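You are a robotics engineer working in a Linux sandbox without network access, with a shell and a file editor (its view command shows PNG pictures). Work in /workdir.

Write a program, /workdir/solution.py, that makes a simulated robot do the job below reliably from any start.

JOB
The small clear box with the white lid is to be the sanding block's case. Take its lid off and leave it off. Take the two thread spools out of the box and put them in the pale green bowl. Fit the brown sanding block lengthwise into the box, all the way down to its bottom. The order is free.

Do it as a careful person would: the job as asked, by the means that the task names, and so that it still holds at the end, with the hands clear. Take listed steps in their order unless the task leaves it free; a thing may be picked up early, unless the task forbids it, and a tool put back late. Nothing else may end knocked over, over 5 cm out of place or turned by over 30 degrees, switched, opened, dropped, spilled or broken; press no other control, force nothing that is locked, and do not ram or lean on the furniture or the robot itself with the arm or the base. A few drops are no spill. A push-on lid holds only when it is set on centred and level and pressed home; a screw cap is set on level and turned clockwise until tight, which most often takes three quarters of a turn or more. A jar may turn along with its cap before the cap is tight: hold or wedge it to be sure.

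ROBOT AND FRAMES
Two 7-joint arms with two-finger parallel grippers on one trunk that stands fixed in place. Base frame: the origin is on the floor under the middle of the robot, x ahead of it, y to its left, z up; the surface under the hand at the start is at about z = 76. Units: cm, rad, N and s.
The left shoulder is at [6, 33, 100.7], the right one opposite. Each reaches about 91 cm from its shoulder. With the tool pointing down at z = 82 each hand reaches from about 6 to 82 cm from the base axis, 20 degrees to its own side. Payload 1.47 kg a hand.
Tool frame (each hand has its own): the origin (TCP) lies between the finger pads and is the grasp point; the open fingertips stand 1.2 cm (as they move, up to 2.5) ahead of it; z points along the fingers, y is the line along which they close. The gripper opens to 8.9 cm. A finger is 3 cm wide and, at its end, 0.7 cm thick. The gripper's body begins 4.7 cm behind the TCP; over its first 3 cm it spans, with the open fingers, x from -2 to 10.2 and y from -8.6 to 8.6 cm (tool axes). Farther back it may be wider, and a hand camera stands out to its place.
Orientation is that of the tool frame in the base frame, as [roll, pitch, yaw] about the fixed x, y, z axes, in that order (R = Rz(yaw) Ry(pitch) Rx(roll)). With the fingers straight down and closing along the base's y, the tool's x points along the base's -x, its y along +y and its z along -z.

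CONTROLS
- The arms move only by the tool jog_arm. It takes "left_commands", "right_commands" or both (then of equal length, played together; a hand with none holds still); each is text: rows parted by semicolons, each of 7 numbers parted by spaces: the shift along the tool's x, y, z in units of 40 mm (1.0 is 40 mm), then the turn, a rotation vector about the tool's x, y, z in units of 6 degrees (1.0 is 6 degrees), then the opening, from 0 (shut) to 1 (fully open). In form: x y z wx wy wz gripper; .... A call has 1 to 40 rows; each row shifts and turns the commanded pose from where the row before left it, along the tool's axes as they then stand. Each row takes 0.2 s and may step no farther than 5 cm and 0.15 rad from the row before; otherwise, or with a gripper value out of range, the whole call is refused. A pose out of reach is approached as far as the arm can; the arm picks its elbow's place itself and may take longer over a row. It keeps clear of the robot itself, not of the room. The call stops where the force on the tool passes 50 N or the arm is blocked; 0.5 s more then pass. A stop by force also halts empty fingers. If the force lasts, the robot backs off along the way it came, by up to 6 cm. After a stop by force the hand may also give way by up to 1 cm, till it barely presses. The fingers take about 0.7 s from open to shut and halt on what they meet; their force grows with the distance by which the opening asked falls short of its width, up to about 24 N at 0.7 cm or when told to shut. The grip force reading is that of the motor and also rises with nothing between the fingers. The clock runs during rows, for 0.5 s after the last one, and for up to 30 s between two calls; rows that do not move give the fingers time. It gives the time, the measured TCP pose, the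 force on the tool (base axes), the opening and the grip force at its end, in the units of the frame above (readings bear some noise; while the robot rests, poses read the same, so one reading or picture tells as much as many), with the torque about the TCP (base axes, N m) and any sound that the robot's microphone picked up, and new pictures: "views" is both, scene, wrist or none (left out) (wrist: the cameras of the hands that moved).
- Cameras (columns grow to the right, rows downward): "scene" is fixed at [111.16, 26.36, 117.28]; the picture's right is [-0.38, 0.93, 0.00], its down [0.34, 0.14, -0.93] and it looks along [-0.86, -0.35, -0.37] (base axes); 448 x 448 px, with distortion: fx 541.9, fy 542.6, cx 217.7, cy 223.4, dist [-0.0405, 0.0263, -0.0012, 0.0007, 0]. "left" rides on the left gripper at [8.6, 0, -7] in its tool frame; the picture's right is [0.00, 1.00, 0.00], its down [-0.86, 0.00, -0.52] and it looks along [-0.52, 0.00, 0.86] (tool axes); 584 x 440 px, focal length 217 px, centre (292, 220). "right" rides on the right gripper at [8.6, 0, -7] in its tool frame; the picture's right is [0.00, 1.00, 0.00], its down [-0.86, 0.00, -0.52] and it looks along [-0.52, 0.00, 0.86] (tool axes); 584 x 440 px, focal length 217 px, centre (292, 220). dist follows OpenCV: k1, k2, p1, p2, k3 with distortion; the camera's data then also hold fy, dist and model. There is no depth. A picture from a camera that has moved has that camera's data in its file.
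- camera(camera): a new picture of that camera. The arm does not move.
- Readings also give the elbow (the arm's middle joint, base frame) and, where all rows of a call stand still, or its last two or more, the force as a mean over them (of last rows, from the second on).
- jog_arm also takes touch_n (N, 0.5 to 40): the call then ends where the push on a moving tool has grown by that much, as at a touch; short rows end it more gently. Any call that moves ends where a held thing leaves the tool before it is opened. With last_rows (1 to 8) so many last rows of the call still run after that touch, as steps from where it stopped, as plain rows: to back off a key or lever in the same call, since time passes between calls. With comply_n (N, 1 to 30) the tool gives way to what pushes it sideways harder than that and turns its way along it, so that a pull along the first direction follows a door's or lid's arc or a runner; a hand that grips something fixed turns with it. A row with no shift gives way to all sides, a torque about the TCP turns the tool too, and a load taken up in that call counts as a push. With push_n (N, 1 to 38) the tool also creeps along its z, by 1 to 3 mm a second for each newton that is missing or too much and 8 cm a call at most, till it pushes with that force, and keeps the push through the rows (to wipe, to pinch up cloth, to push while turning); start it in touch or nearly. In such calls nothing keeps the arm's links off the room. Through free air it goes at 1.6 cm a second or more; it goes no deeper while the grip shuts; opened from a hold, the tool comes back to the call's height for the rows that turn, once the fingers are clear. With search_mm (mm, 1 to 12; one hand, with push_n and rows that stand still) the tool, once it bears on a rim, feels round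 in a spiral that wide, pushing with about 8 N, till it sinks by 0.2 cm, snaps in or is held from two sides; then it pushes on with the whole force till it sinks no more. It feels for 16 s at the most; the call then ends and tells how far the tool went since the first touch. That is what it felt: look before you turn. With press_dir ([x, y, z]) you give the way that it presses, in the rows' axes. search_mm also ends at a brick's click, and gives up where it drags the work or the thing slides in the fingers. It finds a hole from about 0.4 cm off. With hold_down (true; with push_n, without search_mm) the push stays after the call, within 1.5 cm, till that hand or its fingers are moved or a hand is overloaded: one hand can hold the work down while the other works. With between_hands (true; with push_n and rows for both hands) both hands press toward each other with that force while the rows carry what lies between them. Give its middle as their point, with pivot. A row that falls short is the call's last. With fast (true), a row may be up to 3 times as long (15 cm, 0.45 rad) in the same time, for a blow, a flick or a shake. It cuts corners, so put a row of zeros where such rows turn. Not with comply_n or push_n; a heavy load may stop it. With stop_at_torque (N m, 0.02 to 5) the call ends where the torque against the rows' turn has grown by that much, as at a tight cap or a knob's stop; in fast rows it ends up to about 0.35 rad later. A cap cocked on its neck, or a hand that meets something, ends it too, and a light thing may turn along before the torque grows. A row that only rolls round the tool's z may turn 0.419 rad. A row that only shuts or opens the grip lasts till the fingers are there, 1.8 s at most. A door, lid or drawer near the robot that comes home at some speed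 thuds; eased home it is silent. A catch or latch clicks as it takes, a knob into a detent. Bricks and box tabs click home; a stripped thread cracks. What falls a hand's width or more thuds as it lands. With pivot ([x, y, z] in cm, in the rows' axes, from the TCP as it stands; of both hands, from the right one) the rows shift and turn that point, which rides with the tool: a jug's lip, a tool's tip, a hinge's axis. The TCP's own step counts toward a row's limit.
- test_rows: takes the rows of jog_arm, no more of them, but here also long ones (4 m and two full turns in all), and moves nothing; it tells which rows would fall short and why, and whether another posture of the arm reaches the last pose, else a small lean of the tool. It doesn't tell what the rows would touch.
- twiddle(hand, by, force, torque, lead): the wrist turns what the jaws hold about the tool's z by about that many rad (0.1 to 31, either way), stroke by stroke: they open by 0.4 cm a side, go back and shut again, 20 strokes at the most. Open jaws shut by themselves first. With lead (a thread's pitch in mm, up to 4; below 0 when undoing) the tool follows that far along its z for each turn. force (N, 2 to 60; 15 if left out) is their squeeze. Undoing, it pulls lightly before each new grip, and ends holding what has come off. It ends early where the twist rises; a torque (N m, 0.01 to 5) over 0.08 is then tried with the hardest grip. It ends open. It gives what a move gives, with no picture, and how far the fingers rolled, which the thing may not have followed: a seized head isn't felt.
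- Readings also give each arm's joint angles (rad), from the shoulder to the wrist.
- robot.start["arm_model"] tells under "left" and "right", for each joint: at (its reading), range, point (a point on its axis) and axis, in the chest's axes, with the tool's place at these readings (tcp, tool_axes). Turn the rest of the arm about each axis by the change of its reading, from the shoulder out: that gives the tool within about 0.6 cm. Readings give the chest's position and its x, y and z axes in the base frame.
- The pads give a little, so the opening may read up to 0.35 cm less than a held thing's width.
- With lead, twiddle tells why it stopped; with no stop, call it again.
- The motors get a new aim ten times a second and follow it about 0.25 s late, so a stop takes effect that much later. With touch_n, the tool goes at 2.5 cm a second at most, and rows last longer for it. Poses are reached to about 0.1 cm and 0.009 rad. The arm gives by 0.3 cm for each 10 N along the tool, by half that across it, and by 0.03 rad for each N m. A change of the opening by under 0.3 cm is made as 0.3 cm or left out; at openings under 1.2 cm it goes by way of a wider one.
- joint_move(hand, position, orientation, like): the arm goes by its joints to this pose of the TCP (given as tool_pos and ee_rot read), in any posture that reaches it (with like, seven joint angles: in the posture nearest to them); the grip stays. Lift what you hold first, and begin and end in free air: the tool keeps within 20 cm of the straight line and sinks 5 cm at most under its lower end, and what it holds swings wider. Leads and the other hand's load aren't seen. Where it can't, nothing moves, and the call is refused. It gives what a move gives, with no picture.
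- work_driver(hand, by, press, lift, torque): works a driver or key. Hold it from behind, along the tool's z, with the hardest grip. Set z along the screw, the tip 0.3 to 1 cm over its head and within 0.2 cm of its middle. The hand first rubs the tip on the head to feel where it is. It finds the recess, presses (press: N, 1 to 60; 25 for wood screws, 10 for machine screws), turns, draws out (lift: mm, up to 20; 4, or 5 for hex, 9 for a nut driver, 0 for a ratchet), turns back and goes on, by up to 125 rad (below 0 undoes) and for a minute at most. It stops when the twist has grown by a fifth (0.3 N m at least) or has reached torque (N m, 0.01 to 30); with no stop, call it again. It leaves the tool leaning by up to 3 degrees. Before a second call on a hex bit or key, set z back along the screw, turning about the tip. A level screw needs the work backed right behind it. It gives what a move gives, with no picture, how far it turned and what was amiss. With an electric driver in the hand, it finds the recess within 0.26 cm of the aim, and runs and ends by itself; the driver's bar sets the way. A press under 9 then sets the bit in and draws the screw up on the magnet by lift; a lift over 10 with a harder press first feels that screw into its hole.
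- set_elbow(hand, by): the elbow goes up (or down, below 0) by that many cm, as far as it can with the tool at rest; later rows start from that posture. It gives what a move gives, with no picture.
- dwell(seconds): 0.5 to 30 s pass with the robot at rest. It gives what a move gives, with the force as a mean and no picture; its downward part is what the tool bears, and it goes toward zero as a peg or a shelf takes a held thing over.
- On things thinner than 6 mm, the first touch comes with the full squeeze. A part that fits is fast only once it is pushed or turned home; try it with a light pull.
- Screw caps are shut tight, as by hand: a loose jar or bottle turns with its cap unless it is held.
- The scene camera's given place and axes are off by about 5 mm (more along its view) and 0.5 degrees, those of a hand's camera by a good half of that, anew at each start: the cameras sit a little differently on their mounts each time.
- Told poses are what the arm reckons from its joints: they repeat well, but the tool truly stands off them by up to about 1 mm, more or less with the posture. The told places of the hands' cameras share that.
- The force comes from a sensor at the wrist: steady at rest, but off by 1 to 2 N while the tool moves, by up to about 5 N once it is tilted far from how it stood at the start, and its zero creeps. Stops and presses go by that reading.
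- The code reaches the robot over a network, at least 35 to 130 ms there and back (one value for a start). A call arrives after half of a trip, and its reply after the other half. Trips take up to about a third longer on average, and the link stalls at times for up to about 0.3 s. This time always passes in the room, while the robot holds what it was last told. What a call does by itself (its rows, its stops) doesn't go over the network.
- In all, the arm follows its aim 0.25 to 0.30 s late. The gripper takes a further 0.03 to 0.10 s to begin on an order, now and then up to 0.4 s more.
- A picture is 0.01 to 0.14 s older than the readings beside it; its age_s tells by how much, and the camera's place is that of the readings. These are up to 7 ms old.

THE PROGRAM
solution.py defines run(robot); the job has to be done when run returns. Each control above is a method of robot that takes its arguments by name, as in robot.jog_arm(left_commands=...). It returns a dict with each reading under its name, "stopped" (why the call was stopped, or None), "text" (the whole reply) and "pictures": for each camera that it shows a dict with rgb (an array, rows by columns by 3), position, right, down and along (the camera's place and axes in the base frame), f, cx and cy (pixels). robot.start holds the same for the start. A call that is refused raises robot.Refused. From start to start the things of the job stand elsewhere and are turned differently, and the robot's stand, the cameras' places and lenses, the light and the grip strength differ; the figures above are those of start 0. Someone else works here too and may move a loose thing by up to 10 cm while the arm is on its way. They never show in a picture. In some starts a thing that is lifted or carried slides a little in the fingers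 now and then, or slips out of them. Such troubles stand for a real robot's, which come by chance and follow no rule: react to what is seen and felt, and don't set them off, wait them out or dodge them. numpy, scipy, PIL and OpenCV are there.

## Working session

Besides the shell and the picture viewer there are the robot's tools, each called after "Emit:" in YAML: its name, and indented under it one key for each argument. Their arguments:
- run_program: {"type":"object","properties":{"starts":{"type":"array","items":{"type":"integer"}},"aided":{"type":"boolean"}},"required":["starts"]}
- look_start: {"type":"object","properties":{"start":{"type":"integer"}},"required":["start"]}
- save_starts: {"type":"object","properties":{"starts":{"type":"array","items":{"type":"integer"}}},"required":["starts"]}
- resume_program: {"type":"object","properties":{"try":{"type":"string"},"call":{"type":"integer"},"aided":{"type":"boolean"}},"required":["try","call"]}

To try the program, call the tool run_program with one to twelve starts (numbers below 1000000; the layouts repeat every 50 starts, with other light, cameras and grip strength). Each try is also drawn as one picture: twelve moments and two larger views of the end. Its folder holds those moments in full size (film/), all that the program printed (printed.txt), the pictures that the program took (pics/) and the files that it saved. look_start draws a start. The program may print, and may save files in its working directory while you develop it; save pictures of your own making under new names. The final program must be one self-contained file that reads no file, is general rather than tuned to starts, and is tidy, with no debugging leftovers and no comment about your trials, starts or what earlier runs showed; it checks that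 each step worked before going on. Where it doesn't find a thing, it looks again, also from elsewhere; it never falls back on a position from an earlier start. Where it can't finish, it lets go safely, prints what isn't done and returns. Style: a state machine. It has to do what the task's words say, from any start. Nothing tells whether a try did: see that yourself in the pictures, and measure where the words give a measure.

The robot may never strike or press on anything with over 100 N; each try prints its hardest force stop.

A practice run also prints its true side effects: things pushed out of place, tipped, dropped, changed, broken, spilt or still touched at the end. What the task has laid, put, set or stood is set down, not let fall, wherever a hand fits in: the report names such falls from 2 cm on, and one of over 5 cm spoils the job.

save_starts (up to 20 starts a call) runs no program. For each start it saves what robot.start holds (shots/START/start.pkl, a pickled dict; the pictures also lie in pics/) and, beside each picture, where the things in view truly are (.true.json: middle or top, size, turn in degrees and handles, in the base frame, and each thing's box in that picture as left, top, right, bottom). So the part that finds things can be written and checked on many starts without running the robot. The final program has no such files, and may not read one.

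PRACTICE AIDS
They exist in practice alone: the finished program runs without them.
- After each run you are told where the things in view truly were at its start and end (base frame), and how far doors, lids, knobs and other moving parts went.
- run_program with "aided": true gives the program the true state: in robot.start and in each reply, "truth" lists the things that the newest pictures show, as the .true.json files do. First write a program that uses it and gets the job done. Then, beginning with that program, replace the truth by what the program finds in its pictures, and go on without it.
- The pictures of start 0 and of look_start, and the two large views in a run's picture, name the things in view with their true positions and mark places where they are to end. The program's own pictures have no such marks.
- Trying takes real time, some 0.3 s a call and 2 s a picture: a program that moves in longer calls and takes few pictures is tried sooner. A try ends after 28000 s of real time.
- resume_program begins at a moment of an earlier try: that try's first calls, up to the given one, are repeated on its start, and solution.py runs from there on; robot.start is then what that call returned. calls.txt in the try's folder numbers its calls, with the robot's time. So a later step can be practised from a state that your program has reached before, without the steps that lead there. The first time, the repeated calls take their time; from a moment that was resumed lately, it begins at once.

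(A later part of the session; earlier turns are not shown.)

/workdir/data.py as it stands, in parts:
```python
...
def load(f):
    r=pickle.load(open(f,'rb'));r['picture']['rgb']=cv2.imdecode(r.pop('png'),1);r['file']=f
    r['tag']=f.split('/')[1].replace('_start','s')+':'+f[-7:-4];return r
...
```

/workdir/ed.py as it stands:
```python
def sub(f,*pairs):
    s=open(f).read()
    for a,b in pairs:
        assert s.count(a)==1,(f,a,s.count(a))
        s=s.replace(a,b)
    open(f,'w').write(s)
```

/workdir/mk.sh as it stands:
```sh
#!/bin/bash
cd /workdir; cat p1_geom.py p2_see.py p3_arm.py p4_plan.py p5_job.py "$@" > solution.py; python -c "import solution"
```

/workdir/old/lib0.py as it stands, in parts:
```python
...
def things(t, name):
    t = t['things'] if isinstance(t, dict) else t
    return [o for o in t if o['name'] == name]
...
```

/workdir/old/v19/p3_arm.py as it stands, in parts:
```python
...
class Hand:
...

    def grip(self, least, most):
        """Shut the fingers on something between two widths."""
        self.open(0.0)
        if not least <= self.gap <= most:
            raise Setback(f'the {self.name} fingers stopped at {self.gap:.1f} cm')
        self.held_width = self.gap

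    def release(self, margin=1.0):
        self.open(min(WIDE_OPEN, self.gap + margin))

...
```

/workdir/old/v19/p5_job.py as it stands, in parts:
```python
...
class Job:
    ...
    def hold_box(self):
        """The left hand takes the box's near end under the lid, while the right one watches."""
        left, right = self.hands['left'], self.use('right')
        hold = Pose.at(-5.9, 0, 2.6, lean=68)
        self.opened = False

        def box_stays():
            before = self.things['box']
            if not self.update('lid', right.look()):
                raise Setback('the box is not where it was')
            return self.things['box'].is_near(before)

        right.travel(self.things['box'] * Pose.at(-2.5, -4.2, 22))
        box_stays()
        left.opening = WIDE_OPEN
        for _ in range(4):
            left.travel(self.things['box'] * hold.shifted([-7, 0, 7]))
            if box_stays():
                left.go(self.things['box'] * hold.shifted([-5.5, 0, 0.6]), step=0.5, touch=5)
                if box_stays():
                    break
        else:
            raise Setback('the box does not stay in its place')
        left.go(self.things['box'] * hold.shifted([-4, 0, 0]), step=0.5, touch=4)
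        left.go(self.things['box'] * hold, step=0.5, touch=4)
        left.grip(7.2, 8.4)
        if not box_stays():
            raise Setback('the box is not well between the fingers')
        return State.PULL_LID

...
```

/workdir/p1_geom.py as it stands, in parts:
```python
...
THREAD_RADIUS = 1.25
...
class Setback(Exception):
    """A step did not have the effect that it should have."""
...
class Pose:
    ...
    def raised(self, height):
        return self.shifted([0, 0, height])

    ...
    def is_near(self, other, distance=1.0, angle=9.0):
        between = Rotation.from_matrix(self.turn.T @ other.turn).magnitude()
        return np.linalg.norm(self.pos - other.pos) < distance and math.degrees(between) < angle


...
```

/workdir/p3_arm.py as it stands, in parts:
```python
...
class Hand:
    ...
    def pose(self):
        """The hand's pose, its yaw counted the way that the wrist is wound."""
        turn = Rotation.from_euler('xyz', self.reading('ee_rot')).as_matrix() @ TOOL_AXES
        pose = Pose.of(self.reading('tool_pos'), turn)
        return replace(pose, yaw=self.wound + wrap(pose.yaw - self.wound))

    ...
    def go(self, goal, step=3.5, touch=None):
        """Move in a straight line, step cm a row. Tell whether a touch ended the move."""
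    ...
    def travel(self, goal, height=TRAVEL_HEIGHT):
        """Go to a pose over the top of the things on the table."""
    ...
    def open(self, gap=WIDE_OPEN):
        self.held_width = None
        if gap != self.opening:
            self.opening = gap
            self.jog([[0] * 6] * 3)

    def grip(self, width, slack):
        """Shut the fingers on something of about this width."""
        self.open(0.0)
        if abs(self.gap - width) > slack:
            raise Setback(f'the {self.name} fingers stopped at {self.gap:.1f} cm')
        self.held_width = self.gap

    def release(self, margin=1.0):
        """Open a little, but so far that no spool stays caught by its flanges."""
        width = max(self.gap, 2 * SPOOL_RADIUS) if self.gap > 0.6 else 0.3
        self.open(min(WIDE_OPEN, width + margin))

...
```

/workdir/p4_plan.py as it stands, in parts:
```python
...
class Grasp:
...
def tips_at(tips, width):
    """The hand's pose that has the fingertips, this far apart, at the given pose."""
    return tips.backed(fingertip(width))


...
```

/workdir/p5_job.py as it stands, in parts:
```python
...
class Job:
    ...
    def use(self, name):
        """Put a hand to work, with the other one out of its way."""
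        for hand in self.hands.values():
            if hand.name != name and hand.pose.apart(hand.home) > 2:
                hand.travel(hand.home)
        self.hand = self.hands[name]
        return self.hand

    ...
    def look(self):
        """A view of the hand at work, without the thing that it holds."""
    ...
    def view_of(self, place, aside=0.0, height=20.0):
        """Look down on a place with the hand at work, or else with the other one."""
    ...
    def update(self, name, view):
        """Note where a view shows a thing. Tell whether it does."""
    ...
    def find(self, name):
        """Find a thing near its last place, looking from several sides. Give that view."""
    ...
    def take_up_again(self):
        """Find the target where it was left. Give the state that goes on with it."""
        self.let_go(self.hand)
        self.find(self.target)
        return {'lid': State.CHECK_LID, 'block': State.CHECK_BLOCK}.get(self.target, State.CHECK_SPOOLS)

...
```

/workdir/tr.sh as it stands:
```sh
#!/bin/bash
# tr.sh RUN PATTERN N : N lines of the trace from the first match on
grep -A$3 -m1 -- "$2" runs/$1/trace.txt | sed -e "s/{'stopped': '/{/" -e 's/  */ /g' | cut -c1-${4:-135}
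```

```bash
cd /workdir && sed -n 1,420p p5_job.py
```

```text
# ----------------------------------------------------------------------- state machine

class State(Enum):
    PREPARE = auto()
    SURVEY = auto()
    CALIBRATE = auto()
    CHECK_LID = auto()
    HOLD_BOX = auto()
    PULL_LID = auto()
    PICK_LID = auto()
    PARK_LID = auto()
    CHECK_SPOOLS = auto()
    PICK_SPOOL = auto()
    PUT_SPOOL = auto()
    CHECK_BLOCK = auto()
    PICK_BLOCK = auto()
    FIT_BLOCK = auto()
    SEAT_BLOCK = auto()
    SET_ASIDE = auto()
    DRAG_CLEAR = auto()
    RECOVER = auto()
    DONE = auto()


class Job:
    """Each state is the method of its name: it does one step and gives the next state."""
    MOST_SETBACKS = 14
    MOST_STEPS = 150
    GOALS = {State.CHECK_LID: 'the lid off the box',
             State.CHECK_SPOOLS: 'both spools in the bowl',
             State.CHECK_BLOCK: 'the block down in the box'}

    def __init__(self, robot):
        link = Link(robot)
        self.hands = {name: Hand(link, name) for name in SIDES}
        self.hand = self.hands['left']  # the hand at work
        self.things = {}                # the newest pose of each thing that has been seen
        self.overview = None            # the newest view of the whole table
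        self.target = None              # name of the thing in work
        self.grasp = None
        self.held = None                # pose of the held thing in the hand's frame
        self.low_end = 1
        self.pulled = False             # whether the lid has ever been pulled at
        self.lid_picks = 0
        self.seated = None              # whether the block was felt on the bottom, once pressed
        self.open_goals = set(self.GOALS)

    def run(self):
        state, setbacks = State.PREPARE, 0
        for _ in range(self.MOST_STEPS):
            try:
                state = self.step(state)
            except Setback as setback:
                print(f'{state.name}: {setback}')
                state, setbacks = self.remedy(state, setback), setbacks + 1
            if state is State.DONE or setbacks > self.MOST_SETBACKS:
                break
        self.finish()

    def step(self, state):
        return getattr(self, state.name.lower())()

    def remedy(self, state, setback):
        """The state to go on with after a setback."""
        if isinstance(setback, Cramped):
            return State.DRAG_CLEAR
        if state in (State.PUT_SPOOL, State.FIT_BLOCK) and self.hand.held_width is not None:
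            return State.SET_ASIDE
        return State.RECOVER

    def finish(self):
        for hand in self.hands_in_order():
            try:
                self.let_go(hand)
                hand.travel(hand.home)
            except Setback as setback:
                print(f'While clearing the hands: {setback}')
        left = [text for goal, text in self.GOALS.items() if goal in self.open_goals]
        print('Not done: ' + '; '.join(left) if left else 'Done: ' + '; '.join(self.GOALS.values()))

    # Helpers of the states.

    def hands_in_order(self):
        """The hands, the higher one first."""
        return sorted(self.hands.values(), key=lambda hand: -hand.pose.pos[2])

    def use(self, name):
        """Put a hand to work, with the other one out of its way."""
        for hand in self.hands.values():
            if hand.name != name and hand.pose.apart(hand.home) > 2:
                hand.travel(hand.home)
        self.hand = self.hands[name]
        return self.hand

    def let_go(self, hand):
        """Set down what a hand holds and bring the hand up into free air."""
        level = hand.pose.lean > 60 and hand.pose.pos[2] < TABLE + 8
        if hand.held_width is not None and not level:
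            hand.go(hand.pose.at_height(TABLE + 2), step=0.3, touch=3)
        if hand.opening == 0:
            hand.release()
        if level:
            hand.go(hand.pose.shifted(Pose.at(0, 0, 0, hand.pose.yaw).world([-6, 0, 1])), step=1)
        if hand.pose.pos[2] < TRAVEL_HEIGHT:
            hand.go(hand.pose.at_height(TRAVEL_HEIGHT), step=1.5)

    def look(self):
        """A view of the hand at work, without the thing that it holds."""
        view = self.hand.look()
        if self.hand.held_width is not None:
            if self.target == 'block' and self.grasp.direct:
                self.held = find_held_block(view, self.held) or self.held
            margin = 1.08 if self.target == 'block' else 1.3
            view.hide((view.hand * self.held).world(margin * hull(self.target)))
        return view

    def view_of(self, place, aside=0.0, height=20.0):
        """Look down on a place with the hand at work, or else with the other one."""
        names = sorted(SIDES, key=lambda name: name != self.hand.name)
        for back, name in product((11, 17, 23, 32), names):
            pose = Pose.at(place.pos[0] - back, place.pos[1] + aside, TABLE + height, lean=back + 11)
            if spare_reach(name, pose) > 1:
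                self.use(name).travel(pose)
                return self.look()
        raise Setback('a place is too far away to look at')

    def update(self, name, view):
        """Note where a view shows a thing. Tell whether it does."""
        seen = locate(view, name, self.things.get(name))
        if seen is not None:
            self.things[name] = seen
            if name == 'lid' and self.lid_is_on():
                self.things.update(lid=seen.levelled(LID_ON_BOX), box=seen.levelled(TABLE))
        return seen is not None

    def find(self, name):
        """Find a thing near its last place, looking from several sides. Give that view."""
        blocked = self.hand.held_width is not None and self.target == 'block'
        for aside, height in ((16, 20), (-16, 20)) if blocked else ((0, 20), (7, 28), (-7, 28)):
            view = self.view_of(self.things[name], aside, height)
            if self.update(name, view):
                return view
        del self.things[name]
        raise Setback(f'the {label(name)} is not where it was')

    def stays(self, name):
        """Look whether a thing is still in its place, and note where it is."""
        hand, before = self.hand, self.things[name]
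        if self.update(name, self.look()):
            return self.things[name].is_near(before)
        self.find(name)
        self.use(hand.name)
        return False

    def check_box(self, view):
        """Make sure of the box's place, unless the block covers it. Give a view of it."""
        block = self.things['block']
        covered = block.apart(self.things['box']) < 9 and block.pos[2] > TABLE + 4
        return view if self.update('box', view) or covered else self.find('box')

    def lid_is_on(self):
        lid = self.things['lid']
        return not self.pulled or lid.is_near(lid.levelled(LID_ON_BOX), 0.5, 4)

    def in_bowl(self, name):
        return name in self.things and self.things[name].apart(self.things['bowl']) < 4.4

    def spools_outside(self):
        return [name for name in THREADS if name in self.things and not self.in_bowl(name)]

    def awkwardness(self, name):
        """Sorts the spools: one that can be grasped, stands and has room comes first."""
        room, _ = plan_drag(self.things, name, self.overview)
        return not spool_grasps(self.things, name), -min(room, 0.5), self.things[name].lean

    def approach(self, grasp):
        """Bring the open fingers round the target. Tell whether they are, or None if it moved."""
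        name, hand = self.target, self.use(grasp.hand)
        on_thing = self.things[name].inverse() * grasp.pose
        hand.opening = grasp.opening
        hand.travel(hover_over(grasp.pose), height=hover_over(grasp.pose).pos[2] + 2.5)
        if not self.stays(name):
            return None
        goal = self.things[name] * on_thing
        hand.go(hover_over(goal))
        early = hand.lower(goal, beyond=grasp.feel, up=goal.turn[:, 2])
        there = early is None or early < 0.6 + grasp.feel
        if there:
            seen = None if grasp.feel else locate(self.look(), name, self.things[name])
            if seen is None or seen.apart(self.things[name]) < 1.5:
                self.held = (goal if grasp.feel else hand.pose).inverse() * self.things[name]
                return True
        hand.go(hover_over(goal), step=1.5)
        return None if there or not self.stays(name) else False

    def pick(self, plan):
        """Take the target and lift it, following it if it moves while the hand comes near."""
        blocked = []
        for _ in range(6):
            grasp = next((grasp for grasp in plan(self.things, self.target)
                          if not any(grasp.pose.is_near(pose, 1.5, 20) for pose in blocked)), None)
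            if grasp is None or len(blocked) > 2:
                break
            there = self.approach(grasp)
            if there:
                self.hand.grip(grasp.width, grasp.slack)
                self.grasp = grasp
                if self.target in THREADS:
                    self.hand.go(hover_over(self.hand.pose), step=1.5)
                self.lift()
                return
            if there is False:
                blocked.append(grasp.pose)
        raise Cramped(f'the fingers do not get round the {label(self.target)}')

    def lift(self, over=1.5, step=1.5):
        """Raise the held thing over the height of the box."""
        rise = TABLE + BOX_HEIGHT + over - underside(self.target, self.hand.pose * self.held)
        self.hand.go(self.hand.pose.raised(max(1.0, rise)), step)

    def take_up_again(self):
        """Find the target where it was left. Give the state that goes on with it."""
        self.let_go(self.hand)
        self.find(self.target)
        return {'lid': State.CHECK_LID, 'block': State.CHECK_BLOCK}.get(self.target, State.CHECK_SPOOLS)

    def point_at(self, spot):
        """Bring shut fingers over a spot. Give the hand, and its pose when they are on the spot."""
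        poses = [tips_at(Pose(spot, self.things['box'].yaw, lean), 0) for lean in (0, 15, 30)]
        choice = easiest(sorted(SIDES, key=lambda name: name != self.hand.name), poses)
        if choice is None:
            raise Setback(f'no hand reaches the {label(self.target)}')
        hand, pose = self.use(choice[0]), choice[1]
        hand.open(0.0)
        hand.travel(pose.raised(7), height=pose.pos[2] + 7)
        return hand, pose

    def press(self, end, force):
        """Press on one end of the block in the box. Give that end's height over the bottom."""
        spot = self.things['box'].world([3.2 * end, 0, BOTTOM - TABLE + 2 * BLOCK_HALF[2]])
        hand, pose = self.point_at(spot)
        hand.go(pose.raised(2), step=0.4, touch=4)
        if not hand.go(pose.raised(-1.2), step=0.12, touch=force):
            raise Setback('the fingers do not feel the block in the box')
        height = hand.pose.world(hand_points(0.0))[:, 2].min() - spot[2]
        hand.go(pose.raised(7), step=1.5)
        return height

    # The states.

    def prepare(self):
        """Turn the cameras outward, away from the robot."""
        for hand in self.hands.values():
            hand.go(hand.home)
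        return State.SURVEY

    def survey(self):
        """Find the box, the bowl and the block from high up."""
        places = (('left', 41, 6), ('left', 52, 18), ('right', 46, -12), ('left', 32, 25))
        for index, (name, x, y) in enumerate(places):
            hand = self.use(name)
            hand.opening = WIDE_OPEN
            hand.travel(Pose.at(x, y, TABLE + 34, lean=30))
            view = self.look()
            self.overview = self.overview if index else view
            for thing in ('bowl', 'block', 'box' if self.pulled else 'lid'):
                self.update(thing, view)
            missing = [thing for thing in ('box', 'bowl', 'block') if thing not in self.things]
            if not missing:
                calibrated = all(hand.sight for hand in self.hands.values())
                return State.CHECK_LID if calibrated else State.CALIBRATE
        raise Setback('not found: ' + ', '.join(missing))

    def calibrate(self):
        """Learn how each camera sits and sees colours, from the open fingers against the table."""
        for hand in self.hands.values():
            for back, out in ((3, 38), (0, 31), (6, 45)):
                x, y = self.things['box'].pos[0] - back, out * SIDES[hand.name]
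                hand.travel(Pose.at(min(x, 66), y, TABLE + 16, lean=28))
                view = hand.look()
                error = find_camera_error(view)
                if error is not None:
                    break
            hand.sight = Sight(np.zeros(3) if error is None else error, view.table_colour,
                               self.overview.table_edge)
        return State.CHECK_LID

    def check_lid(self):
        """See whether the lid is on the box, lies in the way or is clear of it."""
        self.open_goals.add(State.CHECK_LID)
        self.target = 'lid'
        view = self.view_of(self.things['box']) if self.pulled else self.find('lid')
        if self.update('lid', view):
            if self.lid_is_on():
                return State.HOLD_BOX
            rim = self.things['box'].local(self.things['lid'].world(hull('lid')))
            propped = TABLE + rim[:, 2].max() > LID_ON_TABLE + 1.5
            if outline_distance(rim[:, :2], BOX_RIM).min() < 4 and (propped or self.lid_picks < 2):
                return State.PICK_LID
        view = self.check_box(view)
        for name in THREADS:
            if not self.in_bowl(name) and not self.update(name, view):
                self.things.pop(name, None)
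        self.open_goals.remove(State.CHECK_LID)
        return State.CHECK_SPOOLS

    def hold_box(self):
        """The left hand takes the box's near end under the lid, while the right one watches."""
        left, right = self.hands['left'], self.use('right')
        hold = Pose.at(-5.9, 0, 2.6, lean=68)

        def box_stays():
            before = self.things['box']
            if not self.update('lid', right.look()):
                raise Setback('the box is not where it was')
            return self.things['box'].is_near(before)

        right.travel(self.things['box'] * Pose.at(-2.5, -4.2, 22))
        box_stays()
        if not self.lid_is_on():
            return State.PICK_LID
        left.opening = WIDE_OPEN
        for _ in range(4):
            left.travel(self.things['box'] * hold.shifted([-7, 0, 7]))
            if box_stays():
                left.go(self.things['box'] * hold.shifted([-5.5, 0, 0.6]), step=0.5, touch=5)
                if box_stays():
                    break
        else:
            raise Setback('the box does not stay in its place')
        left.go(self.things['box'] * hold.shifted([-4, 0, 0]), step=0.5, touch=4)
        left.go(self.things['box'] * hold, step=0.5, touch=4)
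        left.grip(width=7.8, slack=0.6)
        if not box_stays():
            raise Setback('the box is not well between the fingers')
        return State.PULL_LID

    def pull_lid(self):
        """Pinch the raised rim of the lid and pull the lid up off the held box."""
        left, right = self.hands['left'], self.hands['right']
        box_width = left.held_width
        grasp = lid_pinch(self.things['lid'], side=-1)
        right.opening = grasp.opening
        right.go(grasp.pose.raised(2.5), step=2)
        early = right.lower(grasp.pose, beyond=grasp.feel)
        if early is None or early > 1.2:
            raise Setback('the fingers do not come down on the lid')
        right.grip(grasp.width, grasp.slack)
        self.pulled = True
        self.held = grasp.pose.inverse() * self.things['lid']
        right.go(right.pose.raised(1.5), step=0.15)
        self.lift(over=3, step=0.7)
        if abs(left.gap - box_width) > 0.4:
            raise Setback('the box came up with its lid')
        return State.PARK_LID

    def pick_lid(self):
        """Take up a loose lid."""
        self.lid_picks += 1
        self.pick(lid_grasps)
        self.lift(over=3)
        return State.PARK_LID

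    def park_lid(self):
        hand = self.hand
        wish = self.things['box'].shifted([0, -19, 0])

        def goal(spot):
            lid = replace(spot.at_height(LID_ON_TABLE), yaw=self.held.yaw)
            return lid * self.held.inverse()

        spot = free_spot(self.things, 'lid', self.overview, (10, 7),
                         lambda spot: wish.apart(spot) + strain(hand.name, goal(spot)))
        hand.go(goal(spot).at_height(hand.pose.pos[2]), step=2.5)
        height = hand.lower(goal(spot), beyond=2.0)
        self.things['lid'] = spot.at_height(LID_ON_TABLE)
        if height is None or height > 3:
            raise Setback('the lid does not meet the table')
        hand.release(0.2)
        self.let_go(hand)
        self.let_go(self.hands['left'])
        self.use('left')
        return State.CHECK_LID

    def check_spools(self):
        """See which spools are in the bowl, and search for any whose place is not known."""
        self.open_goals.add(State.CHECK_SPOOLS)
        lost = [name for name in THREADS if name not in self.spools_outside()]
        for name in lost:
            self.things.pop(name, None)
        view = self.find('bowl')
        bowl, box = self.things['bowl'], self.things['box']
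        places = [(bowl, 8), (box, 0), (bowl, -8), (box, 12), (box, -12),
                  *((Pose.at(x, y, TABLE), 0) for y in (15, 45, -15, -45) for x in (45, 72))]
        while (lost := [name for name in lost if not self.update(name, view)]) and places:
            view = self.view_of(*places.pop(0))
        if self.spools_outside():
            self.target = min(self.spools_outside(), key=self.awkwardness)
            return State.PICK_SPOOL
        if not lost:
            self.open_goals.remove(State.CHECK_SPOOLS)
        return State.CHECK_BLOCK

    def pick_spool(self):
        self.pick(spool_grasps)
        return State.PUT_SPOOL if self.grasp.direct else State.SET_ASIDE

    def put_spool(self):
        hand, name = self.hand, self.target
        other = THREADS[1 - THREADS.index(name)]
        height = hand.pose.pos[2]
        for allowed in (1.0, 1.0, 1.8, 1.8, 3.0):
            goal = plan_put(self.things, name, self.grasp, self.held)
            if goal is None:
                break
            hand.go(goal.at_height(height))
            before = self.things['bowl']
            if self.stays('bowl'):
                goal = goal.shifted(self.things['bowl'].pos - before.pos)
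                hand.go(goal.at_height(height))
```

```bash
cd /workdir && sed -n 420,900p p5_job.py
```

```text
                hand.go(goal.at_height(height))
                early = hand.lower(goal, beyond=1.4)
                if early is not None and early < allowed:
                    self.things[name] = hand.pose * self.held
                    hand.release(0.9)
                    self.let_go(hand)
                    return State.CHECK_SPOOLS
                hand.go(hand.pose.at_height(height), step=1.5)
            self.update(other, self.find('bowl'))
            self.use(hand.name)
        return State.SET_ASIDE

    def check_block(self):
        self.open_goals.add(State.CHECK_BLOCK)
        view = self.find('block')
        block = self.things['block']
        if block.apart(self.things['box']) < 12:
            self.check_box(view)
        inside = self.things['box'].inverse() * block
        in_line = abs(inside.pos[0]) < 3 and abs(inside.pos[1]) < 1.5 and abs(inside.turn[1, 1]) > 0.96
        on_edge = (container(self.things, 'block') and abs(inside.turn[2, 1]) > 0.95
                   and underside('block', block) < BOTTOM + 0.5)
        if on_edge and not block_grasps(self.things, 'block'):
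            print('The block stands on its long edge on the bottom of the box.')
        elif not in_line or self.seated is False:
            self.target, self.seated = 'block', None
            return State.PICK_BLOCK
        elif not self.seated:
            return State.SEAT_BLOCK
        self.open_goals.remove(State.CHECK_BLOCK)
        return State.DONE

    def pick_block(self):
        self.pick(block_grasps)
        self.held = held_block(self.hand.pose, self.hand.pose * self.held)
        return State.FIT_BLOCK if self.grasp.direct else State.SET_ASIDE

    def fit_block(self):
        """Lower the block's free end to the bottom of the box and let the other end follow."""
        hand = self.hand

        def hover(aside=0.0):
            entry = plan_entry(self.things['box'], self.held)
            shift = self.things['box'].turn @ [-0.5 * entry.way, aside, 0]
            hand.go(entry.hand.shifted(shift).raised(BOX_HEIGHT + 1 - entry.short))
            return entry

        doubted = None
        for _ in range(6):
            entry = plan_entry(self.things['box'], self.held)
            if entry.short > 2.5 or spare_reach(hand.name, entry.hand) < -1:
                break
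            hover(math.copysign(9, self.things['box'].local(hand.pose.pos)[1]))
            if not self.stays('box'):
                continue
            hover()
            box = self.things['box']
            seen = locate(self.look(), 'box', box) or doubted
            if not (seen and seen.is_near(box)):
                doubted = box
                continue
            entry = hover()
            above = hand.pose
            if hand.go(above.at_height(entry.hand.pos[2] + 0.8), step=0.4, touch=4):
                hand.go(above, step=1)
                continue
            hand.go(entry.hand.raised(0.8), step=0.3, touch=4)
            hand.lower(entry.hand, beyond=entry.spare)
            self.things['block'], self.low_end = hand.pose * self.held, entry.way
            hand.release()
            self.let_go(hand)
            return State.CHECK_BLOCK
        return State.SET_ASIDE

    def seat_block(self):
        """Press both ends of the block down, and feel by their heights that it is on the bottom."""
        self.seated = False
        for force in (18, 25):
            heights = {end: self.press(end, push)
                       for end, push in ((self.low_end, 8), (-self.low_end, force))}
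            self.low_end = min(heights, key=heights.get)
            if self.press(self.low_end, force - 10) < 0.8 and max(heights.values()) < 1.7:
                self.seated = True
                return State.CHECK_LID
        raise Setback('the block does not go down to the bottom')

    def set_aside(self):
        """Set the held thing down where it can be taken anew, if possible by either hand."""
        hand, name = self.hand, self.target
        self.lift()
        start = hand.pose

        def goal(spot):
            return standing_on(spot.pos, name, self.grasp.rest, self.held)

        def cost(spot):
            strains = [min(strain(other, spot.raised(5)), 2) for other in SIDES]
            return start.apart(spot) + strain(hand.name, goal(spot)) + 20 * sum(strains)

        half = (6.5, 5.5) if name == 'block' else (3.5, 3.5)
        pose = goal(free_spot(self.things, name, self.overview, half, cost))
        hand.go(pose.raised(BOX_HEIGHT + 2))
        if hand.lower(pose, beyond=1.5) is None:
            raise Setback(f'the {label(name)} does not meet the table')
        self.things[name] = hand.pose * self.held
        hand.release(1.3)
        hand.go(hand.pose.backed(3), step=0.6)
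        return self.take_up_again()

    def drag_clear(self):
        """Draw the target away from its neighbours, with the fingertips on its top."""
        name = self.target
        _, shift = plan_drag(self.things, name, self.overview)
        hand, pose = self.point_at(summit(name, self.things[name]) + 0.1 * shift)
        if hand.lower(pose, beyond=3) is None:
            raise Setback(f'the fingers do not feel the {label(name)}')
        hand.jog([[0] * 6] * 3 + hand.rows(hand.pose.shifted(shift), step=0.3), push_n=4)
        self.things[name] = self.things[name].shifted(shift)
        hand.go(hand.pose.raised(6.5), step=1)
        return self.take_up_again()

    def recover(self):
        for hand in self.hands_in_order():
            self.let_go(hand)
        return State.SURVEY


def run(robot):
    Job(robot).run()
```

```bash
cd /workdir && cat dev.py dev_drop.py dev_spools.py dev_resume.py; ls runs | tail -20
```

```text
# ======================= development only
import pickle, time, traceback
np.set_printoptions(precision=2, suppress=True, linewidth=200)
DEV = dict(state='', n=0, log=[], truth=None)
NAMES = {'notions box': 'box', 'lid': 'lid', 'bead bowl': 'bowl', 'sanding block': 'block', 'thread spool': 'spool'}
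def _things(t): return (t['things'] if isinstance(t, dict) else t) or []
def _look(self):
    r = self.link.robot.camera(camera=self.name)
    picture = r['pictures'][self.name]
    truth = [o for o in _things(r.get('truth')) if o['name'] in NAMES]
    p = self.pose
    rec = dict(picture={k: v for k, v in picture.items() if k != 'rgb'}, png=cv2.imencode('.png', picture['rgb'])[1], truth=truth, hand=self.name, pose=[*p.pos, p.yaw, p.lean, p.side], gap=self.gap, state=DEV['state'], held=self.held_width, clock=self.link.readings['clock'],
               things={k: [*v.pos, v.yaw, v.lean, v.side] for k, v in DEV['job'].things.items()})
    pickle.dump(rec, open('look%03d.pkl' % DEV['n'], 'wb')); DEV['n'] += 1
    view = View(picture, self.pose, self.gap, self.sight)
    view.truth = truth
    return view
Hand.look = _look
def fmt(p): return 'None' if p is None else '%.1f %.1f %.1f y%.0f l%.0f s%.0f' % (*p.pos, p.yaw, p.lean, p.side)
_locate = locate
def locate(view, name, before):
    p = _locate(view, name, before)
    T = [o for o in view.truth if NAMES[o['name']] == ('spool' if name in THREADS else name)]
    t = min(T, key=lambda o: (p or before or Pose(view.eye)).apart(Pose.at(*o['centre']))) if T else None
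    e = p.apart(Pose.at(*t['centre'])) if p and t else 0
    line = 'see n%d %s %s: %s | %s' % (DEV['n']-1, DEV['state'], name, fmt(p), t and (t['centre'], t['yaw'], t['tilt']))
    note(' ', line)
    if e > (1.8 if DEV['state'] == 'SURVEY' else 0.8) or (p is None and before is not None and view.hand.pos[2] > 84 and DEV['state'] != 'SURVEY'): DEV['bangs'] = DEV.get('bangs', 0) + 1; DEV['bangs'] < 7 and print('!', line)
    elif p and before and p.apart(before) > 2 and DEV['state'][:4] in ('PICK', 'PUT_', 'FIT_', 'HOLD'): print('moved %.1f' % p.apart(before), line)
    return p
_held = find_held_block
def find_held_block(view, held):
    p = _held(view, held); note('  held', fmt(held), '->', fmt(p))
    if p is None or not p.is_near(held, 0.7, 6): print('held n%d' % (DEV['n']-1), fmt(held), '->', fmt(p))
    return p
_cam = find_camera_error
def find_camera_error(view):
    e = _cam(view); note('  cam', e, view.table_colour, DEV['job'].overview.table_edge)
    if e is None: print('cam None')
    return e
_press = Job.press
def _pressed(self, end, force):
    h = _press(self, end, force); DEV['log'].append(round(float(h), 2)); return h
Job.press = _pressed
Job.MOST_SETBACKS = 7
_step = Job.step
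def _stepped(self, state):
    DEV['state'], DEV['job'] = state.name, self
    g = self.grasp
    note('%s %.0fs n%d' % (state.name, self.hand.link.readings['clock'], DEV['n']), *( [g.hand, g.pose.pos, round(g.pose.yaw), round(g.pose.lean), round(g.pose.side), g.opening, round(g.cost, 1)] if state.name in ('PUT_SPOOL', 'FIT_BLOCK', 'SET_ASIDE') else []))
    if state.name == 'SET_ASIDE': print('aside', self.target, 'direct' if g.direct else 'planned')
    try: return _step(self, state)
    except Setback: print('n%d ' % DEV['n'], end=''); raise
Job.step = _stepped
def note(*a):
    with open('trace.txt', 'a') as f: print(*a, file=f)
_jog = Link.jog
def _jogged(self, **a):
    s = _jog(self, **a)
    h = 'left' if 'left_commands' in a else 'right'
    L = self.readings; p = DEV['job'].hands[h].pose
    extra = {k: str(v)[:70] for k, v in L.items() if not k.startswith(('left_', 'right_', 'chest', 'left joints', 'right joints', 'stopped in')) and k not in ('text', 'pictures', 'truth', 'clock', 'arm_model') and v}
    note('   %6.1f %s' % (L['clock'], h[0]), p.pos, '%.0f %.0f %.0f' % (p.yaw, p.lean, p.side), 'F', L[h+'_ft_force'], 'gap', L[h+'_finger_gap'], a.get('touch_n', ''), extra or '')
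    return s
Link.jog = _jogged
_run = run
def run(robot):
    t0 = time.process_time()
    _run(robot)
    print('looks', DEV['n'], 'cpu %.0f' % (time.process_time()-t0), 'press', DEV['log'])

# forced drops, to practise the recoveries
import random, zlib
_go = Hand.go
_run2 = run
def run(robot):
    DEV['rng'] = random.Random(zlib.crc32(robot.start['pictures']['scene']['rgb'].tobytes()))
    DEV['drops'] = dict(DROPS)
    _run2(robot)
def _dropping(self, goal, step=3.5, touch=None):
    st, job, rng = DEV['state'], DEV['job'], DEV['rng']
    if DEV['drops'].get(st) and self.held_width is not None and self.pose.apart(goal) > 4:
        if st == 'FIT_BLOCK' and abs(job.things['box'].local(goal.pos)[1]) > 3 and rng.random() < .7: return _go(self, goal, step, touch)
        DEV['drops'][st] -= 1
        t = rng.uniform(0, 1) if st != 'PARK_LID' else rng.choice([0, rng.uniform(0, .12), rng.uniform(0, .4)])
        if st == 'PUT_SPOOL' and rng.random() < .4: t = 0
        p = self.pose
        _go(self, Pose(p.pos + t*(goal.pos-p.pos), p.yaw + t*(goal.yaw-p.yaw), p.lean + t*(goal.lean-p.lean), p.side + t*(goal.side-p.side)), step)
        self.release(1.2); self.jog([[0]*6]*6); self.open(0.0)
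        raise Setback('forced drop %.2f' % t)
    return _go(self, goal, step, touch)
Hand.go = _dropping
Job.MOST_SETBACKS = 11
DROPS = dict(PARK_LID=2, PUT_SPOOL=2)

# spool torture: many forced drops
import random, zlib
USE_TRUTH = False
NDROPS = 2
_go = Hand.go
_run2 = run
def run(robot):
    DEV['rng'] = random.Random(zlib.crc32(robot.start['pictures']['scene']['rgb'].tobytes()))
    DEV['left'] = dict(yellow=NDROPS, green=NDROPS); DEV['sp'] = {}
    _run2(robot)
def _dropping(self, goal, step=3.5, touch=None):
    st, job, rng = DEV['state'], DEV['job'], DEV['rng']
    if st == 'PUT_SPOOL' and self.held_width is not None and DEV['left'][job.target] > 0:
        DEV['left'][job.target] -= 1
        kind = rng.choice(['box', 'box', 'box', 'table'])
        box, bowl, p = job.things['box'], job.things['bowl'], self.pose
        if kind == 'box': xy = box.world([rng.uniform(-4, 4), rng.uniform(-2, 2), 0])
        elif kind == 'bowl': xy = bowl.pos + [rng.uniform(-3, 3), rng.uniform(-3, 3), 0]
        else: xy = box.pos + rng.uniform(.25, .8)*(bowl.pos-box.pos) + [rng.uniform(0, 8), 0, 0]
        tilt = Pose.at(0, 0, 0, p.yaw + rng.uniform(-30, 30), rng.uniform(5, 30), rng.uniform(-15, 15))
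        _go(self, standing_on([*xy[:2], TABLE+7.3], job.target, tilt, job.held))
        self.release(1.2); self.jog([[0]*6]*12)
        print('drop', job.target, kind)
        raise Setback('dropped')
    return _go(self, goal, step, touch)
Hand.go = _dropping
Job.MOST_SETBACKS = 12
Job.check_block = lambda self: State.DONE
_locate2 = locate
def locate(view, name, before):
    if name not in THREADS or not USE_TRUTH: return _locate2(view, name, before)
    names = [o['name'] for o in view.truth]; T = [o for o in view.truth if o['name'] == 'thread spool']; now = {}
    if len(T) == 2: now = dict(zip(THREADS, T))
    elif T and 'bead bowl' in names: now = {THREADS[names.index('thread spool') > names.index('bead bowl')]: T[0]}
    elif T:
        same = [c for c, o in DEV['sp'].items() if np.abs(np.subtract(o['centre'], T[0]['centre'])).max() < .3]
        now = {same[0] if same else DEV['job'].target: T[0]}
    DEV['sp'].update(now)
    if name not in now: return None
    o = now[name]; lying = 45 < o['tilt'] < 135; y = before.yaw if before else 0
    p = Pose.at(*o['centre'], y + wrap(o['yaw']+90-y, 180), 90) if lying else Pose.at(*o['centre'])
    note('  see n%d' % (DEV['n']-1), name, fmt(p), o['tilt'])
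    return p

_init = Job.__init__
def _init2(self, robot):
    _init(self, robot); self.pulled = True
    for h in self.hands.values(): h.wound = 0
Job.__init__ = _init2
Job.MOST_SETBACKS = 4
033_start58
033_start59
033_start60
033_start61
033_start62
033_start63
033_start64
033_start65
034_start66
034_start67
034_start68
034_start69
034_start70
034_start71
035_start69
035_start71
035_start72
035_start73
035_start74
036_start64
```

```bash
cd /workdir && grep -n "STATE\|SETBACK\|^==" runs/035_start74/trace.txt | head -70 | cut -c1-110
```

```text
(no output)
```

```bash
cd /workdir && cat runs/035_start74/printed.txt | cut -c1-150 | head -30; grep -n "see n4[5-9]\|see n5[0-2]" runs/035_start74/trace.txt | cut -c1-140
```

```text
drop yellow box
n12 PUT_SPOOL: dropped
drop green box
n17 PUT_SPOOL: dropped
n22 PICK_SPOOL: the right fingers stopped at 2.9 cm
drop yellow box
n27 PUT_SPOOL: dropped
n32 PICK_SPOOL: the right fingers stopped at 0.7 cm
drop green box
n37 PUT_SPOOL: dropped
n44 PICK_SPOOL: the fingers do not get round the yellow spool
n52 PICK_SPOOL: the fingers do not get round the yellow spool
n61 PICK_SPOOL: the fingers do not get round the yellow spool
n69 PICK_SPOOL: the fingers do not get round the yellow spool
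n77 PICK_SPOOL: the fingers do not get round the yellow spool
n85 PICK_SPOOL: the fingers do not get round the yellow spool
n89 PICK_SPOOL: the left hand lost what it held
Not done: both spools in the bowl; the block down in the box
looks 89 cpu 58 press []
280:  see n45 CHECK_SPOOLS bowl: 59.4 25.8 76.0 y0 l0 s0 | ([59.4, 25.8, 78.6], 85.0, 0)
281:  see n45 CHECK_SPOOLS green: 57.6 26.0 77.6 y84 l90 s0 | ([57.6, 26.0, 77.8], 173.0, 90)
286:  see n46 PICK_SPOOL yellow: 53.0 -10.2 77.6 y40 l90 s0 | ([53.1, -10.2, 77.8], 129.0, 90)
290:  see n47 PICK_SPOOL yellow: 52.9 -10.1 77.6 y36 l90 s0 | ([53.1, -10.2, 77.8], 128.0, 90)
294:  see n48 PICK_SPOOL yellow: 53.0 -10.2 77.6 y36 l90 s0 | ([53.1, -10.2, 77.8], 128.0, 90)
298:  see n49 PICK_SPOOL yellow: 52.9 -10.1 77.6 y36 l90 s0 | ([53.1, -10.2, 77.8], 128.0, 90)
302:  see n50 PICK_SPOOL yellow: 52.9 -10.2 77.6 y36 l90 s0 | ([53.1, -10.2, 77.8], 128.0, 90)
306:  see n51 PICK_SPOOL yellow: 52.9 -10.2 77.6 y36 l90 s0 | ([53.1, -10.2, 77.8], 128.0, 90)
318:  see n52 DRAG_CLEAR yellow: 55.4 -9.8 77.6 y40 l90 s0 | ([55.2, -9.9, 77.8], 129.0, 90)
```

```bash
cd /workdir && ./tr.sh 035_start74 'see n45' 24 150
```

```text
 see n45 CHECK_SPOOLS bowl: 59.4 25.8 76.0 y0 l0 s0 | ([59.4, 25.8, 78.6], 85.0, 0)
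 see n45 CHECK_SPOOLS green: 57.6 26.0 77.6 y84 l90 s0 | ([57.6, 26.0, 77.8], 173.0, 90)
PICK_SPOOL 359s n46
 363.3 l [ 40.09 49.91 104.08] 0 -0 0 F [0.0, 0.3, 0.6] gap 1.29 
 366.9 r [ 57.09 -13.1 88.94] 100 20 20 F [0.4, -0.8, 0.5] gap 6.68 
 367.8 r [ 57.02 -12.97 86.54] 100 20 20 F [-0.2, -0.4, 0.1] gap 6.68 
 see n46 PICK_SPOOL yellow: 53.0 -10.2 77.6 y40 l90 s0 | ([53.1, -10.2, 77.8], 129.0, 90)
 369.0 r [ 56.81 -13.14 86.47] 100 20 20 F [-0.4, -0.4, 0.1] gap 6.68 
 371.7 r [ 55.35 -11.86 83. ] 100 20 20 F [-0.4, -0.3, 1.9] gap 6.68 4 {stopped in row 11 (right hand): the force on the tool changed by as mu'}
 372.9 r [ 56.74 -13.06 86.6 ] 100 20 20 F [-0.1, -0.4, -0.3] gap 6.68 
 see n47 PICK_SPOOL yellow: 52.9 -10.1 77.6 y36 l90 s0 | ([53.1, -10.2, 77.8], 128.0, 90)
 374.8 r [ 56.72 -13.07 88.94] 100 20 20 F [-0.2, -0.9, -0.4] gap 5.88 
 376.2 r [ 57.51 -10.97 89.03] 126 20 20 F [-0.1, -0.7, -0.2] gap 5.88 
 377.2 r [ 57.54 -11.01 86.46] 126 20 20 F [-0.1, -0.6, 0.0] gap 5.88 
 see n48 PICK_SPOOL yellow: 53.0 -10.2 77.6 y36 l90 s0 | ([53.1, -10.2, 77.8], 128.0, 90)
 378.3 r [ 57.55 -10.99 86.46] 126 20 20 F [-0.2, -0.5, 0.1] gap 5.88 
 380.7 r [ 55.92 -10.64 83.29] 126 20 20 F [-0.6, -0.9, 0.8] gap 5.88 4 {stopped in row 9 (right hand): the force on the tool changed by as muc'}
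 381.9 r [ 57.59 -11.09 86.42] 126 20 20 F [-0.1, -0.6, 0.0] gap 5.84 
 see n49 PICK_SPOOL yellow: 52.9 -10.1 77.6 y36 l90 s0 | ([53.1, -10.2, 77.8], 128.0, 90)
 383.8 r [ 57.65 -11.07 89.07] 126 20 20 F [-0.1, -0.7, 0.0] gap 5.49 
 386.4 r [ 56.23 -10.63 89.05] 66 -0 20 F [-0.1, -0.7, -0.2] gap 5.49 
 387.4 r [ 56.21 -10.63 86.46] 66 0 20 F [-0.4, -0.6, 0.4] gap 5.49 
 see n50 PICK_SPOOL yellow: 52.9 -10.2 77.6 y36 l90 s0 | ([53.1, -10.2, 77.8], 128.0, 90)
 388.5 r [ 56.19 -10.68 86.43] 66 0 20 F [-0.6, -0.6, 0.1] gap 5.49 
 391.6 r [ 54.61 -10.01 81.66] 66 -0 20 F [-0.5, -0.8, 0.8] gap 5.42 4 {stopped in row 12 (right hand): the force on the tool changed by as mu'}
```

```bash
cd /workdir && grep " box:" runs/035_start74/trace.txt | cut -c1-130 | sed -n '1,30p'
```

```text
  see n8 CHECK_LID box: 58.1 -10.1 76.0 y0 l-0 s0 | ([58.0, -10.0, 79.0], 0.0, 0)
  see n12 SURVEY box: 57.9 -10.0 76.0 y1 l-0 s0 | ([58.0, -10.1, 79.0], 0.0, 0)
  see n13 CHECK_LID box: 58.1 -10.1 76.0 y-0 l-0 s0 | ([58.0, -10.1, 79.0], 0.0, 0)
  see n17 SURVEY box: 58.1 -10.2 76.0 y1 l-0 s0 | ([58.0, -10.1, 79.0], 0.0, 0)
  see n18 CHECK_LID box: 58.1 -10.2 76.0 y0 l-0 s0 | ([58.0, -10.1, 79.0], 0.0, 0)
  see n22 SURVEY box: 56.9 -10.7 76.0 y-4 l-0 s0 | ([56.9, -10.7, 79.0], -4.0, 0)
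  see n23 CHECK_LID box: 56.9 -10.7 76.0 y-4 l-0 s0 | ([56.9, -10.7, 79.0], -4.0, 0)
  see n27 SURVEY box: 57.0 -10.8 76.0 y-2 l-0 s0 | ([57.0, -10.8, 79.0], -4.0, 0)
  see n28 CHECK_LID box: 57.0 -10.8 76.0 y-4 l-0 s0 | ([57.0, -10.8, 79.0], -4.0, 0)
  see n32 SURVEY box: 56.0 -10.3 76.0 y-1 l-0 s0 | ([56.1, -10.3, 79.0], -2.0, 0)
  see n33 CHECK_LID box: 56.1 -10.4 76.0 y-2 l-0 s0 | ([56.1, -10.3, 79.0], -2.0, 0)
  see n37 SURVEY box: 56.2 -10.2 76.0 y-2 l-0 s0 | ([56.2, -10.2, 79.0], -1.0, 0)
  see n38 CHECK_LID box: 56.2 -10.3 76.0 y-1 l-0 s0 | ([56.2, -10.2, 79.0], -1.0, 0)
```

```bash
cd /workdir && python - <<'E'
import pickle
for n in (38,40,42,44,46,48,52,56,62,70,78,86):
    r=pickle.load(open(f'runs/035_start74/look{n:03d}.pkl','rb'))
    print(n,r['state'],[(o['name'][:9],o['centre'],o['yaw']) for o in r['truth'] if o['name'] in('notions box','thread spool')], [round(x,1) for x in r['things']['box'][:4]])
E
cat c18.py
```

```text
38 CHECK_LID [('notions b', [56.2, -10.2, 79.0], -1.0), ('thread sp', [51.6, -10.4, 77.8], -74.0), ('thread sp', [57.4, -9.0, 77.8], 120.0)] [np.float64(56.2), np.float64(-10.2), np.float64(76.0), -1.6]
40 PICK_SPOOL [('notions b', [56.2, -10.2, 79.0], -1.0), ('thread sp', [51.6, -10.4, 77.8], -74.0), ('thread sp', [57.4, -9.0, 77.8], 120.0)] [np.float64(56.2), np.float64(-10.3), np.float64(76.0), -1.2]
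42 PUT_SPOOL [('notions b', [56.1, -10.0, 79.0], 0.0), ('thread sp', [51.5, -10.2, 77.8], -71.0), ('thread sp', [57.9, 26.1, 85.8], -173.0)] [np.float64(56.2), np.float64(-10.3), np.float64(76.0), -1.2]
44 DRAG_CLEAR [('notions b', [56.6, -9.3, 79.0], -2.0), ('thread sp', [53.1, -10.2, 77.8], 129.0), ('thread sp', [57.6, 26.0, 77.8], 173.0)] [np.float64(56.2), np.float64(-10.3), np.float64(76.0), -1.2]
46 PICK_SPOOL [('notions b', [56.6, -9.3, 79.0], -2.0), ('thread sp', [53.1, -10.2, 77.8], 129.0), ('thread sp', [57.6, 26.0, 77.8], 173.0)] [np.float64(56.2), np.float64(-10.3), np.float64(76.0), -1.2]
48 PICK_SPOOL [('notions b', [56.6, -9.3, 79.0], -2.0), ('thread sp', [53.1, -10.2, 77.8], 128.0), ('thread sp', [57.6, 26.0, 77.8], 173.0)] [np.float64(56.2), np.float64(-10.3), np.float64(76.0), -1.2]
52 DRAG_CLEAR [('notions b', [58.5, -8.9, 79.0], -2.0), ('thread sp', [55.2, -9.9, 77.8], 129.0), ('thread sp', [57.6, 26.0, 77.8], 173.0)] [np.float64(56.2), np.float64(-10.3), np.float64(76.0), -1.2]
56 PICK_SPOOL [('notions b', [58.5, -8.9, 79.0], -2.0), ('thread sp', [55.2, -9.9, 77.8], 129.0), ('thread sp', [57.6, 26.0, 77.8], 173.0)] [np.float64(56.2), np.float64(-10.3), np.float64(76.0), -1.2]
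62 CHECK_SPOOLS [('notions b', [59.8, -8.8, 79.0], -2.0), ('thread sp', [56.8, -9.7, 77.8], 132.0), ('thread sp', [57.6, 26.0, 77.8], 173.0)] [np.float64(56.2), np.float64(-10.3), np.float64(76.0), -1.2]
70 CHECK_SPOOLS [('notions b', [61.4, -9.0, 79.0], -2.0), ('thread sp', [57.9, -9.2, 77.8], -50.0), ('thread sp', [57.6, 26.0, 77.8], 173.0)] [np.float64(56.2), np.float64(-10.3), np.float64(76.0), -1.2]
78 CHECK_SPOOLS [('notions b', [60.5, -10.3, 79.0], -1.0), ('thread sp', [56.8, -10.6, 77.8], -48.0), ('thread sp', [57.6, 26.0, 77.8], 173.0)] [np.float64(56.2), np.float64(-10.3), np.float64(76.0), -1.2]
86 CHECK_SPOOLS [('notions b', [60.6, -10.2, 79.0], -1.0), ('thread sp', [58.6, -11.1, 77.8], 160.0), ('thread sp', [57.6, 26.0, 77.8], 173.0)] [np.float64(56.2), np.float64(-10.3), np.float64(76.0), -1.2]
from ev import *
from multiprocessing import Pool
base=dict(box=Pose.at(58,-10,76),bowl=Pose.at(52,20,76))
def one(a):
    x,y,yaw=a;T=dict(base,yellow=Pose.at(58+x,-10+y,77.6,yaw,90))
    if clearance(T,T['yellow'].world(hull('yellow')),'yellow','box')<-0.05: return '      .     '
    G=spool_grasps(T,'yellow')
    if not G: return '    ----    '
    g=G[0];return '%3.0f/%3.0f/%-4.0f'%(g.cost,g.pose.side,(g.pose.yaw-yaw)%180)
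if __name__=='__main__':
    t=time.time();one((0,0,0));print(time.time()-t)
    with Pool(2) as p:
        for yaw in (0,30,60,90):
            for y in (0,0.8,1.7):
                print(yaw,y,*p.map(one,[(x,y,yaw) for x in (-4.8,-4,-3,-2,0,2,3,4,4.8)]))
```

```bash
cd /workdir && for r in runs/03[0-5]_*; do grep -B1 "^PUT_SPOOL" $r/trace.txt 2>/dev/null | grep -o "gap [0-9.]*" | cut -d' ' -f2; done | sort -n | uniq -c | awk '{printf "%s x%s; ", $2, $1}'; echo; for r in runs/0[23]*; do grep -B1 "^PARK_LID" $r/trace.txt 2>/dev/null | grep -o "gap [0-9.]*" | cut -d' ' -f2; done | sort -n | uniq -c | awk '{printf "%s x%s; ", $2, $1}'; grep -n "width\|slack" p4_plan.py p5_job.py p3_arm.py | grep -v held_width
```

```text
1.64 x1; 1.67 x1; 2.68 x1; 2.72 x4; 2.73 x4; 2.75 x37; 2.76 x13; 2.77 x4; 4.28 x3; 4.29 x3; 4.31 x1; 4.32 x1; 4.33 x2; 4.4 x1; 4.51 x1; 4.55 x2; 4.56 x1; 4.81 x1; 4.93 x1; 4.97 x1; 
1.18 x1; 1.19 x4; 1.2 x26; 1.21 x8; 1.22 x3; 1.23 x11; 1.24 x9; 1.25 x7; p4_plan.py:11:    width: float
p4_plan.py:15:    slack: float = 0.7   # how much the gap of the shut fingers may differ from the width
p4_plan.py:55:def tips_at(tips, width):
p4_plan.py:57:    return tips.backed(fingertip(width))
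p4_plan.py:133:    return Grasp(tips_at(lid * tips, 3.0), tips, width=1.0, opening=3.0, cost=0.0, feel=1.0,
p4_plan.py:134:                 slack=0.85)
p4_plan.py:149:    def offer(tips, width, play, cost):
p4_plan.py:151:        options.append(Grasp(tips_at(tips, width), rest, width, round(width + play, 1), cost,
p4_plan.py:152:                             slack=2.0))
p4_plan.py:166:            width = np.ptp(spool.world(hull(name)) @ Pose(spool.pos, pads.yaw).turn[:, 1])
p4_plan.py:167:            dip = np.abs(pads.turn[2, :2]) @ [FINGER_HALF, (width + play) / 2 + 0.7]
p4_plan.py:168:            offer(pads.backed((dip + 0.3 - SPOOL_RADIUS) / pads.turn[2, 2]), width, play,
p4_plan.py:204:    _, half_width, half_height = BLOCK_HALF[[0, 2, 1]] if on_edge else BLOCK_HALF
p4_plan.py:205:    width = 2 * half_width
p4_plan.py:210:               + (width + play) / 2 * abs(math.sin(math.radians(side))))
p4_plan.py:214:            pose = frame * Pose.at(0, 0, 0, turn) * tips_at(tips, width)
p4_plan.py:217:            options.append(Grasp(pose, rest, width, width + play, cost))
p4_plan.py:221:        if abs(held.turn[2, 1]) > 0.1 or abs(held.local([0, 0, -fingertip(width)])[0]) < 2:
p5_job.py:206:                self.hand.grip(grasp.width, grasp.slack)
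p5_job.py:333:        left.grip(width=7.8, slack=0.6)
p5_job.py:348:        right.grip(grasp.width, grasp.slack)
p5_job.py:353:        if abs(left.gap - box_width) > 0.4:
p3_arm.py:112:    def grip(self, width, slack):
p3_arm.py:113:        """Shut the fingers on something of about this width."""
p3_arm.py:115:        if abs(self.gap - width) > slack:
p3_arm.py:121:        width = max(self.gap, 2 * SPOOL_RADIUS) if self.gap > 0.6 else 0.3
p3_arm.py:122:        self.open(min(WIDE_OPEN, width + margin))
```

```bash
cd /workdir && python - <<'E'
from ed import sub
sub('p3_arm.py',
('''    def grip(self, width, slack):
        """Shut the fingers on something of about this width."""
        self.open(0.0)
        if abs(self.gap - width) > slack:
            raise Setback(f'the {self.name} fingers stopped at {self.gap:.1f} cm')
        self.held_width = self.gap
''','''    def grip(self, least, most):
        """Shut the fingers on a thing whose width is in this range, once they have felt it."""
        for opening in (max(0.0, least - 0.2), 0.0):
            self.open(opening)
            if not least < (gap := self.gap) < most:
                self.release()
                raise Setback(f'the {self.name} fingers stopped at {gap:.1f} cm')
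        self.held_width = self.gap
'''))
sub('p4_plan.py',
('''    width: float
''','''    widths: tuple        # the least and the most gap of fingers that hold the thing well
'''),
('''    slack: float = 0.7   # how much the gap of the shut fingers may differ from the width
''',''),
('''tips, width=1.0, opening=3.0, cost=0.0, feel=1.0,
                 slack=0.85)''','''tips, (0.15, 1.85), opening=3.0, cost=0.0, feel=1.0)'''),
('''        options.append(Grasp(tips_at(tips, width), rest, width, round(width + play, 1), cost,
                             slack=2.0))
''','''        widths = (2 * THREAD_RADIUS, width + 0.8)
        options.append(Grasp(tips_at(tips, width), rest, widths, round(width + play, 1), cost))
'''),
('''Grasp(pose, rest, width, width + play, cost)''','''Grasp(pose, rest, (width - 0.7, width + 0.7), width + play, cost)'''))
sub('p5_job.py',
('self.hand.grip(grasp.width, grasp.slack)','self.hand.grip(*grasp.widths)'),
('left.grip(width=7.8, slack=0.6)','left.grip(7.2, 8.4)'),
('right.grip(grasp.width, grasp.slack)','right.grip(*grasp.widths)'),
)
E
grep -n "stays(" p5_job.py
```

```text
146:    def stays(self, name):
182:        if not self.stays(name):
194:        return None if there or not self.stays(name) else False
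312:        def box_stays():
319:        box_stays()
325:            if box_stays():
327:                if box_stays():
334:        if not box_stays():
418:            if self.stays('bowl'):
473:            if not self.stays('box'):
```

```bash
cd /workdir && python - <<'E'
from ed import sub
sub('p5_job.py',
('''        hand, before = self.hand, self.things[name]
        if self.update(name, self.look()):
            return self.things[name].is_near(before)
        self.find(name)
        self.use(hand.name)
        return False
''','''        hand, pose, before = self.hand, self.hand.pose, self.things[name]
        if not self.update(name, self.look()):
            self.find(name)
            self.use(hand.name).travel(pose)
        return self.things[name].is_near(before)

    def review_box(self):
        """Look at the box, which slides at a light touch."""
        self.update('box', self.view_of(self.things['box']))
'''),
('''                blocked.append(grasp.pose)
''','''                blocked.append(grasp.pose)
                self.review_box()
'''),
('''        hand.go(hand.pose.raised(6.5), step=1)
        return self.take_up_again()
''','''        hand.go(hand.pose.raised(6.5), step=1)
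        self.review_box()
        return self.take_up_again()
'''))
E
./mk.sh dev.py dev_spools.py
```

```text
(no output)
```

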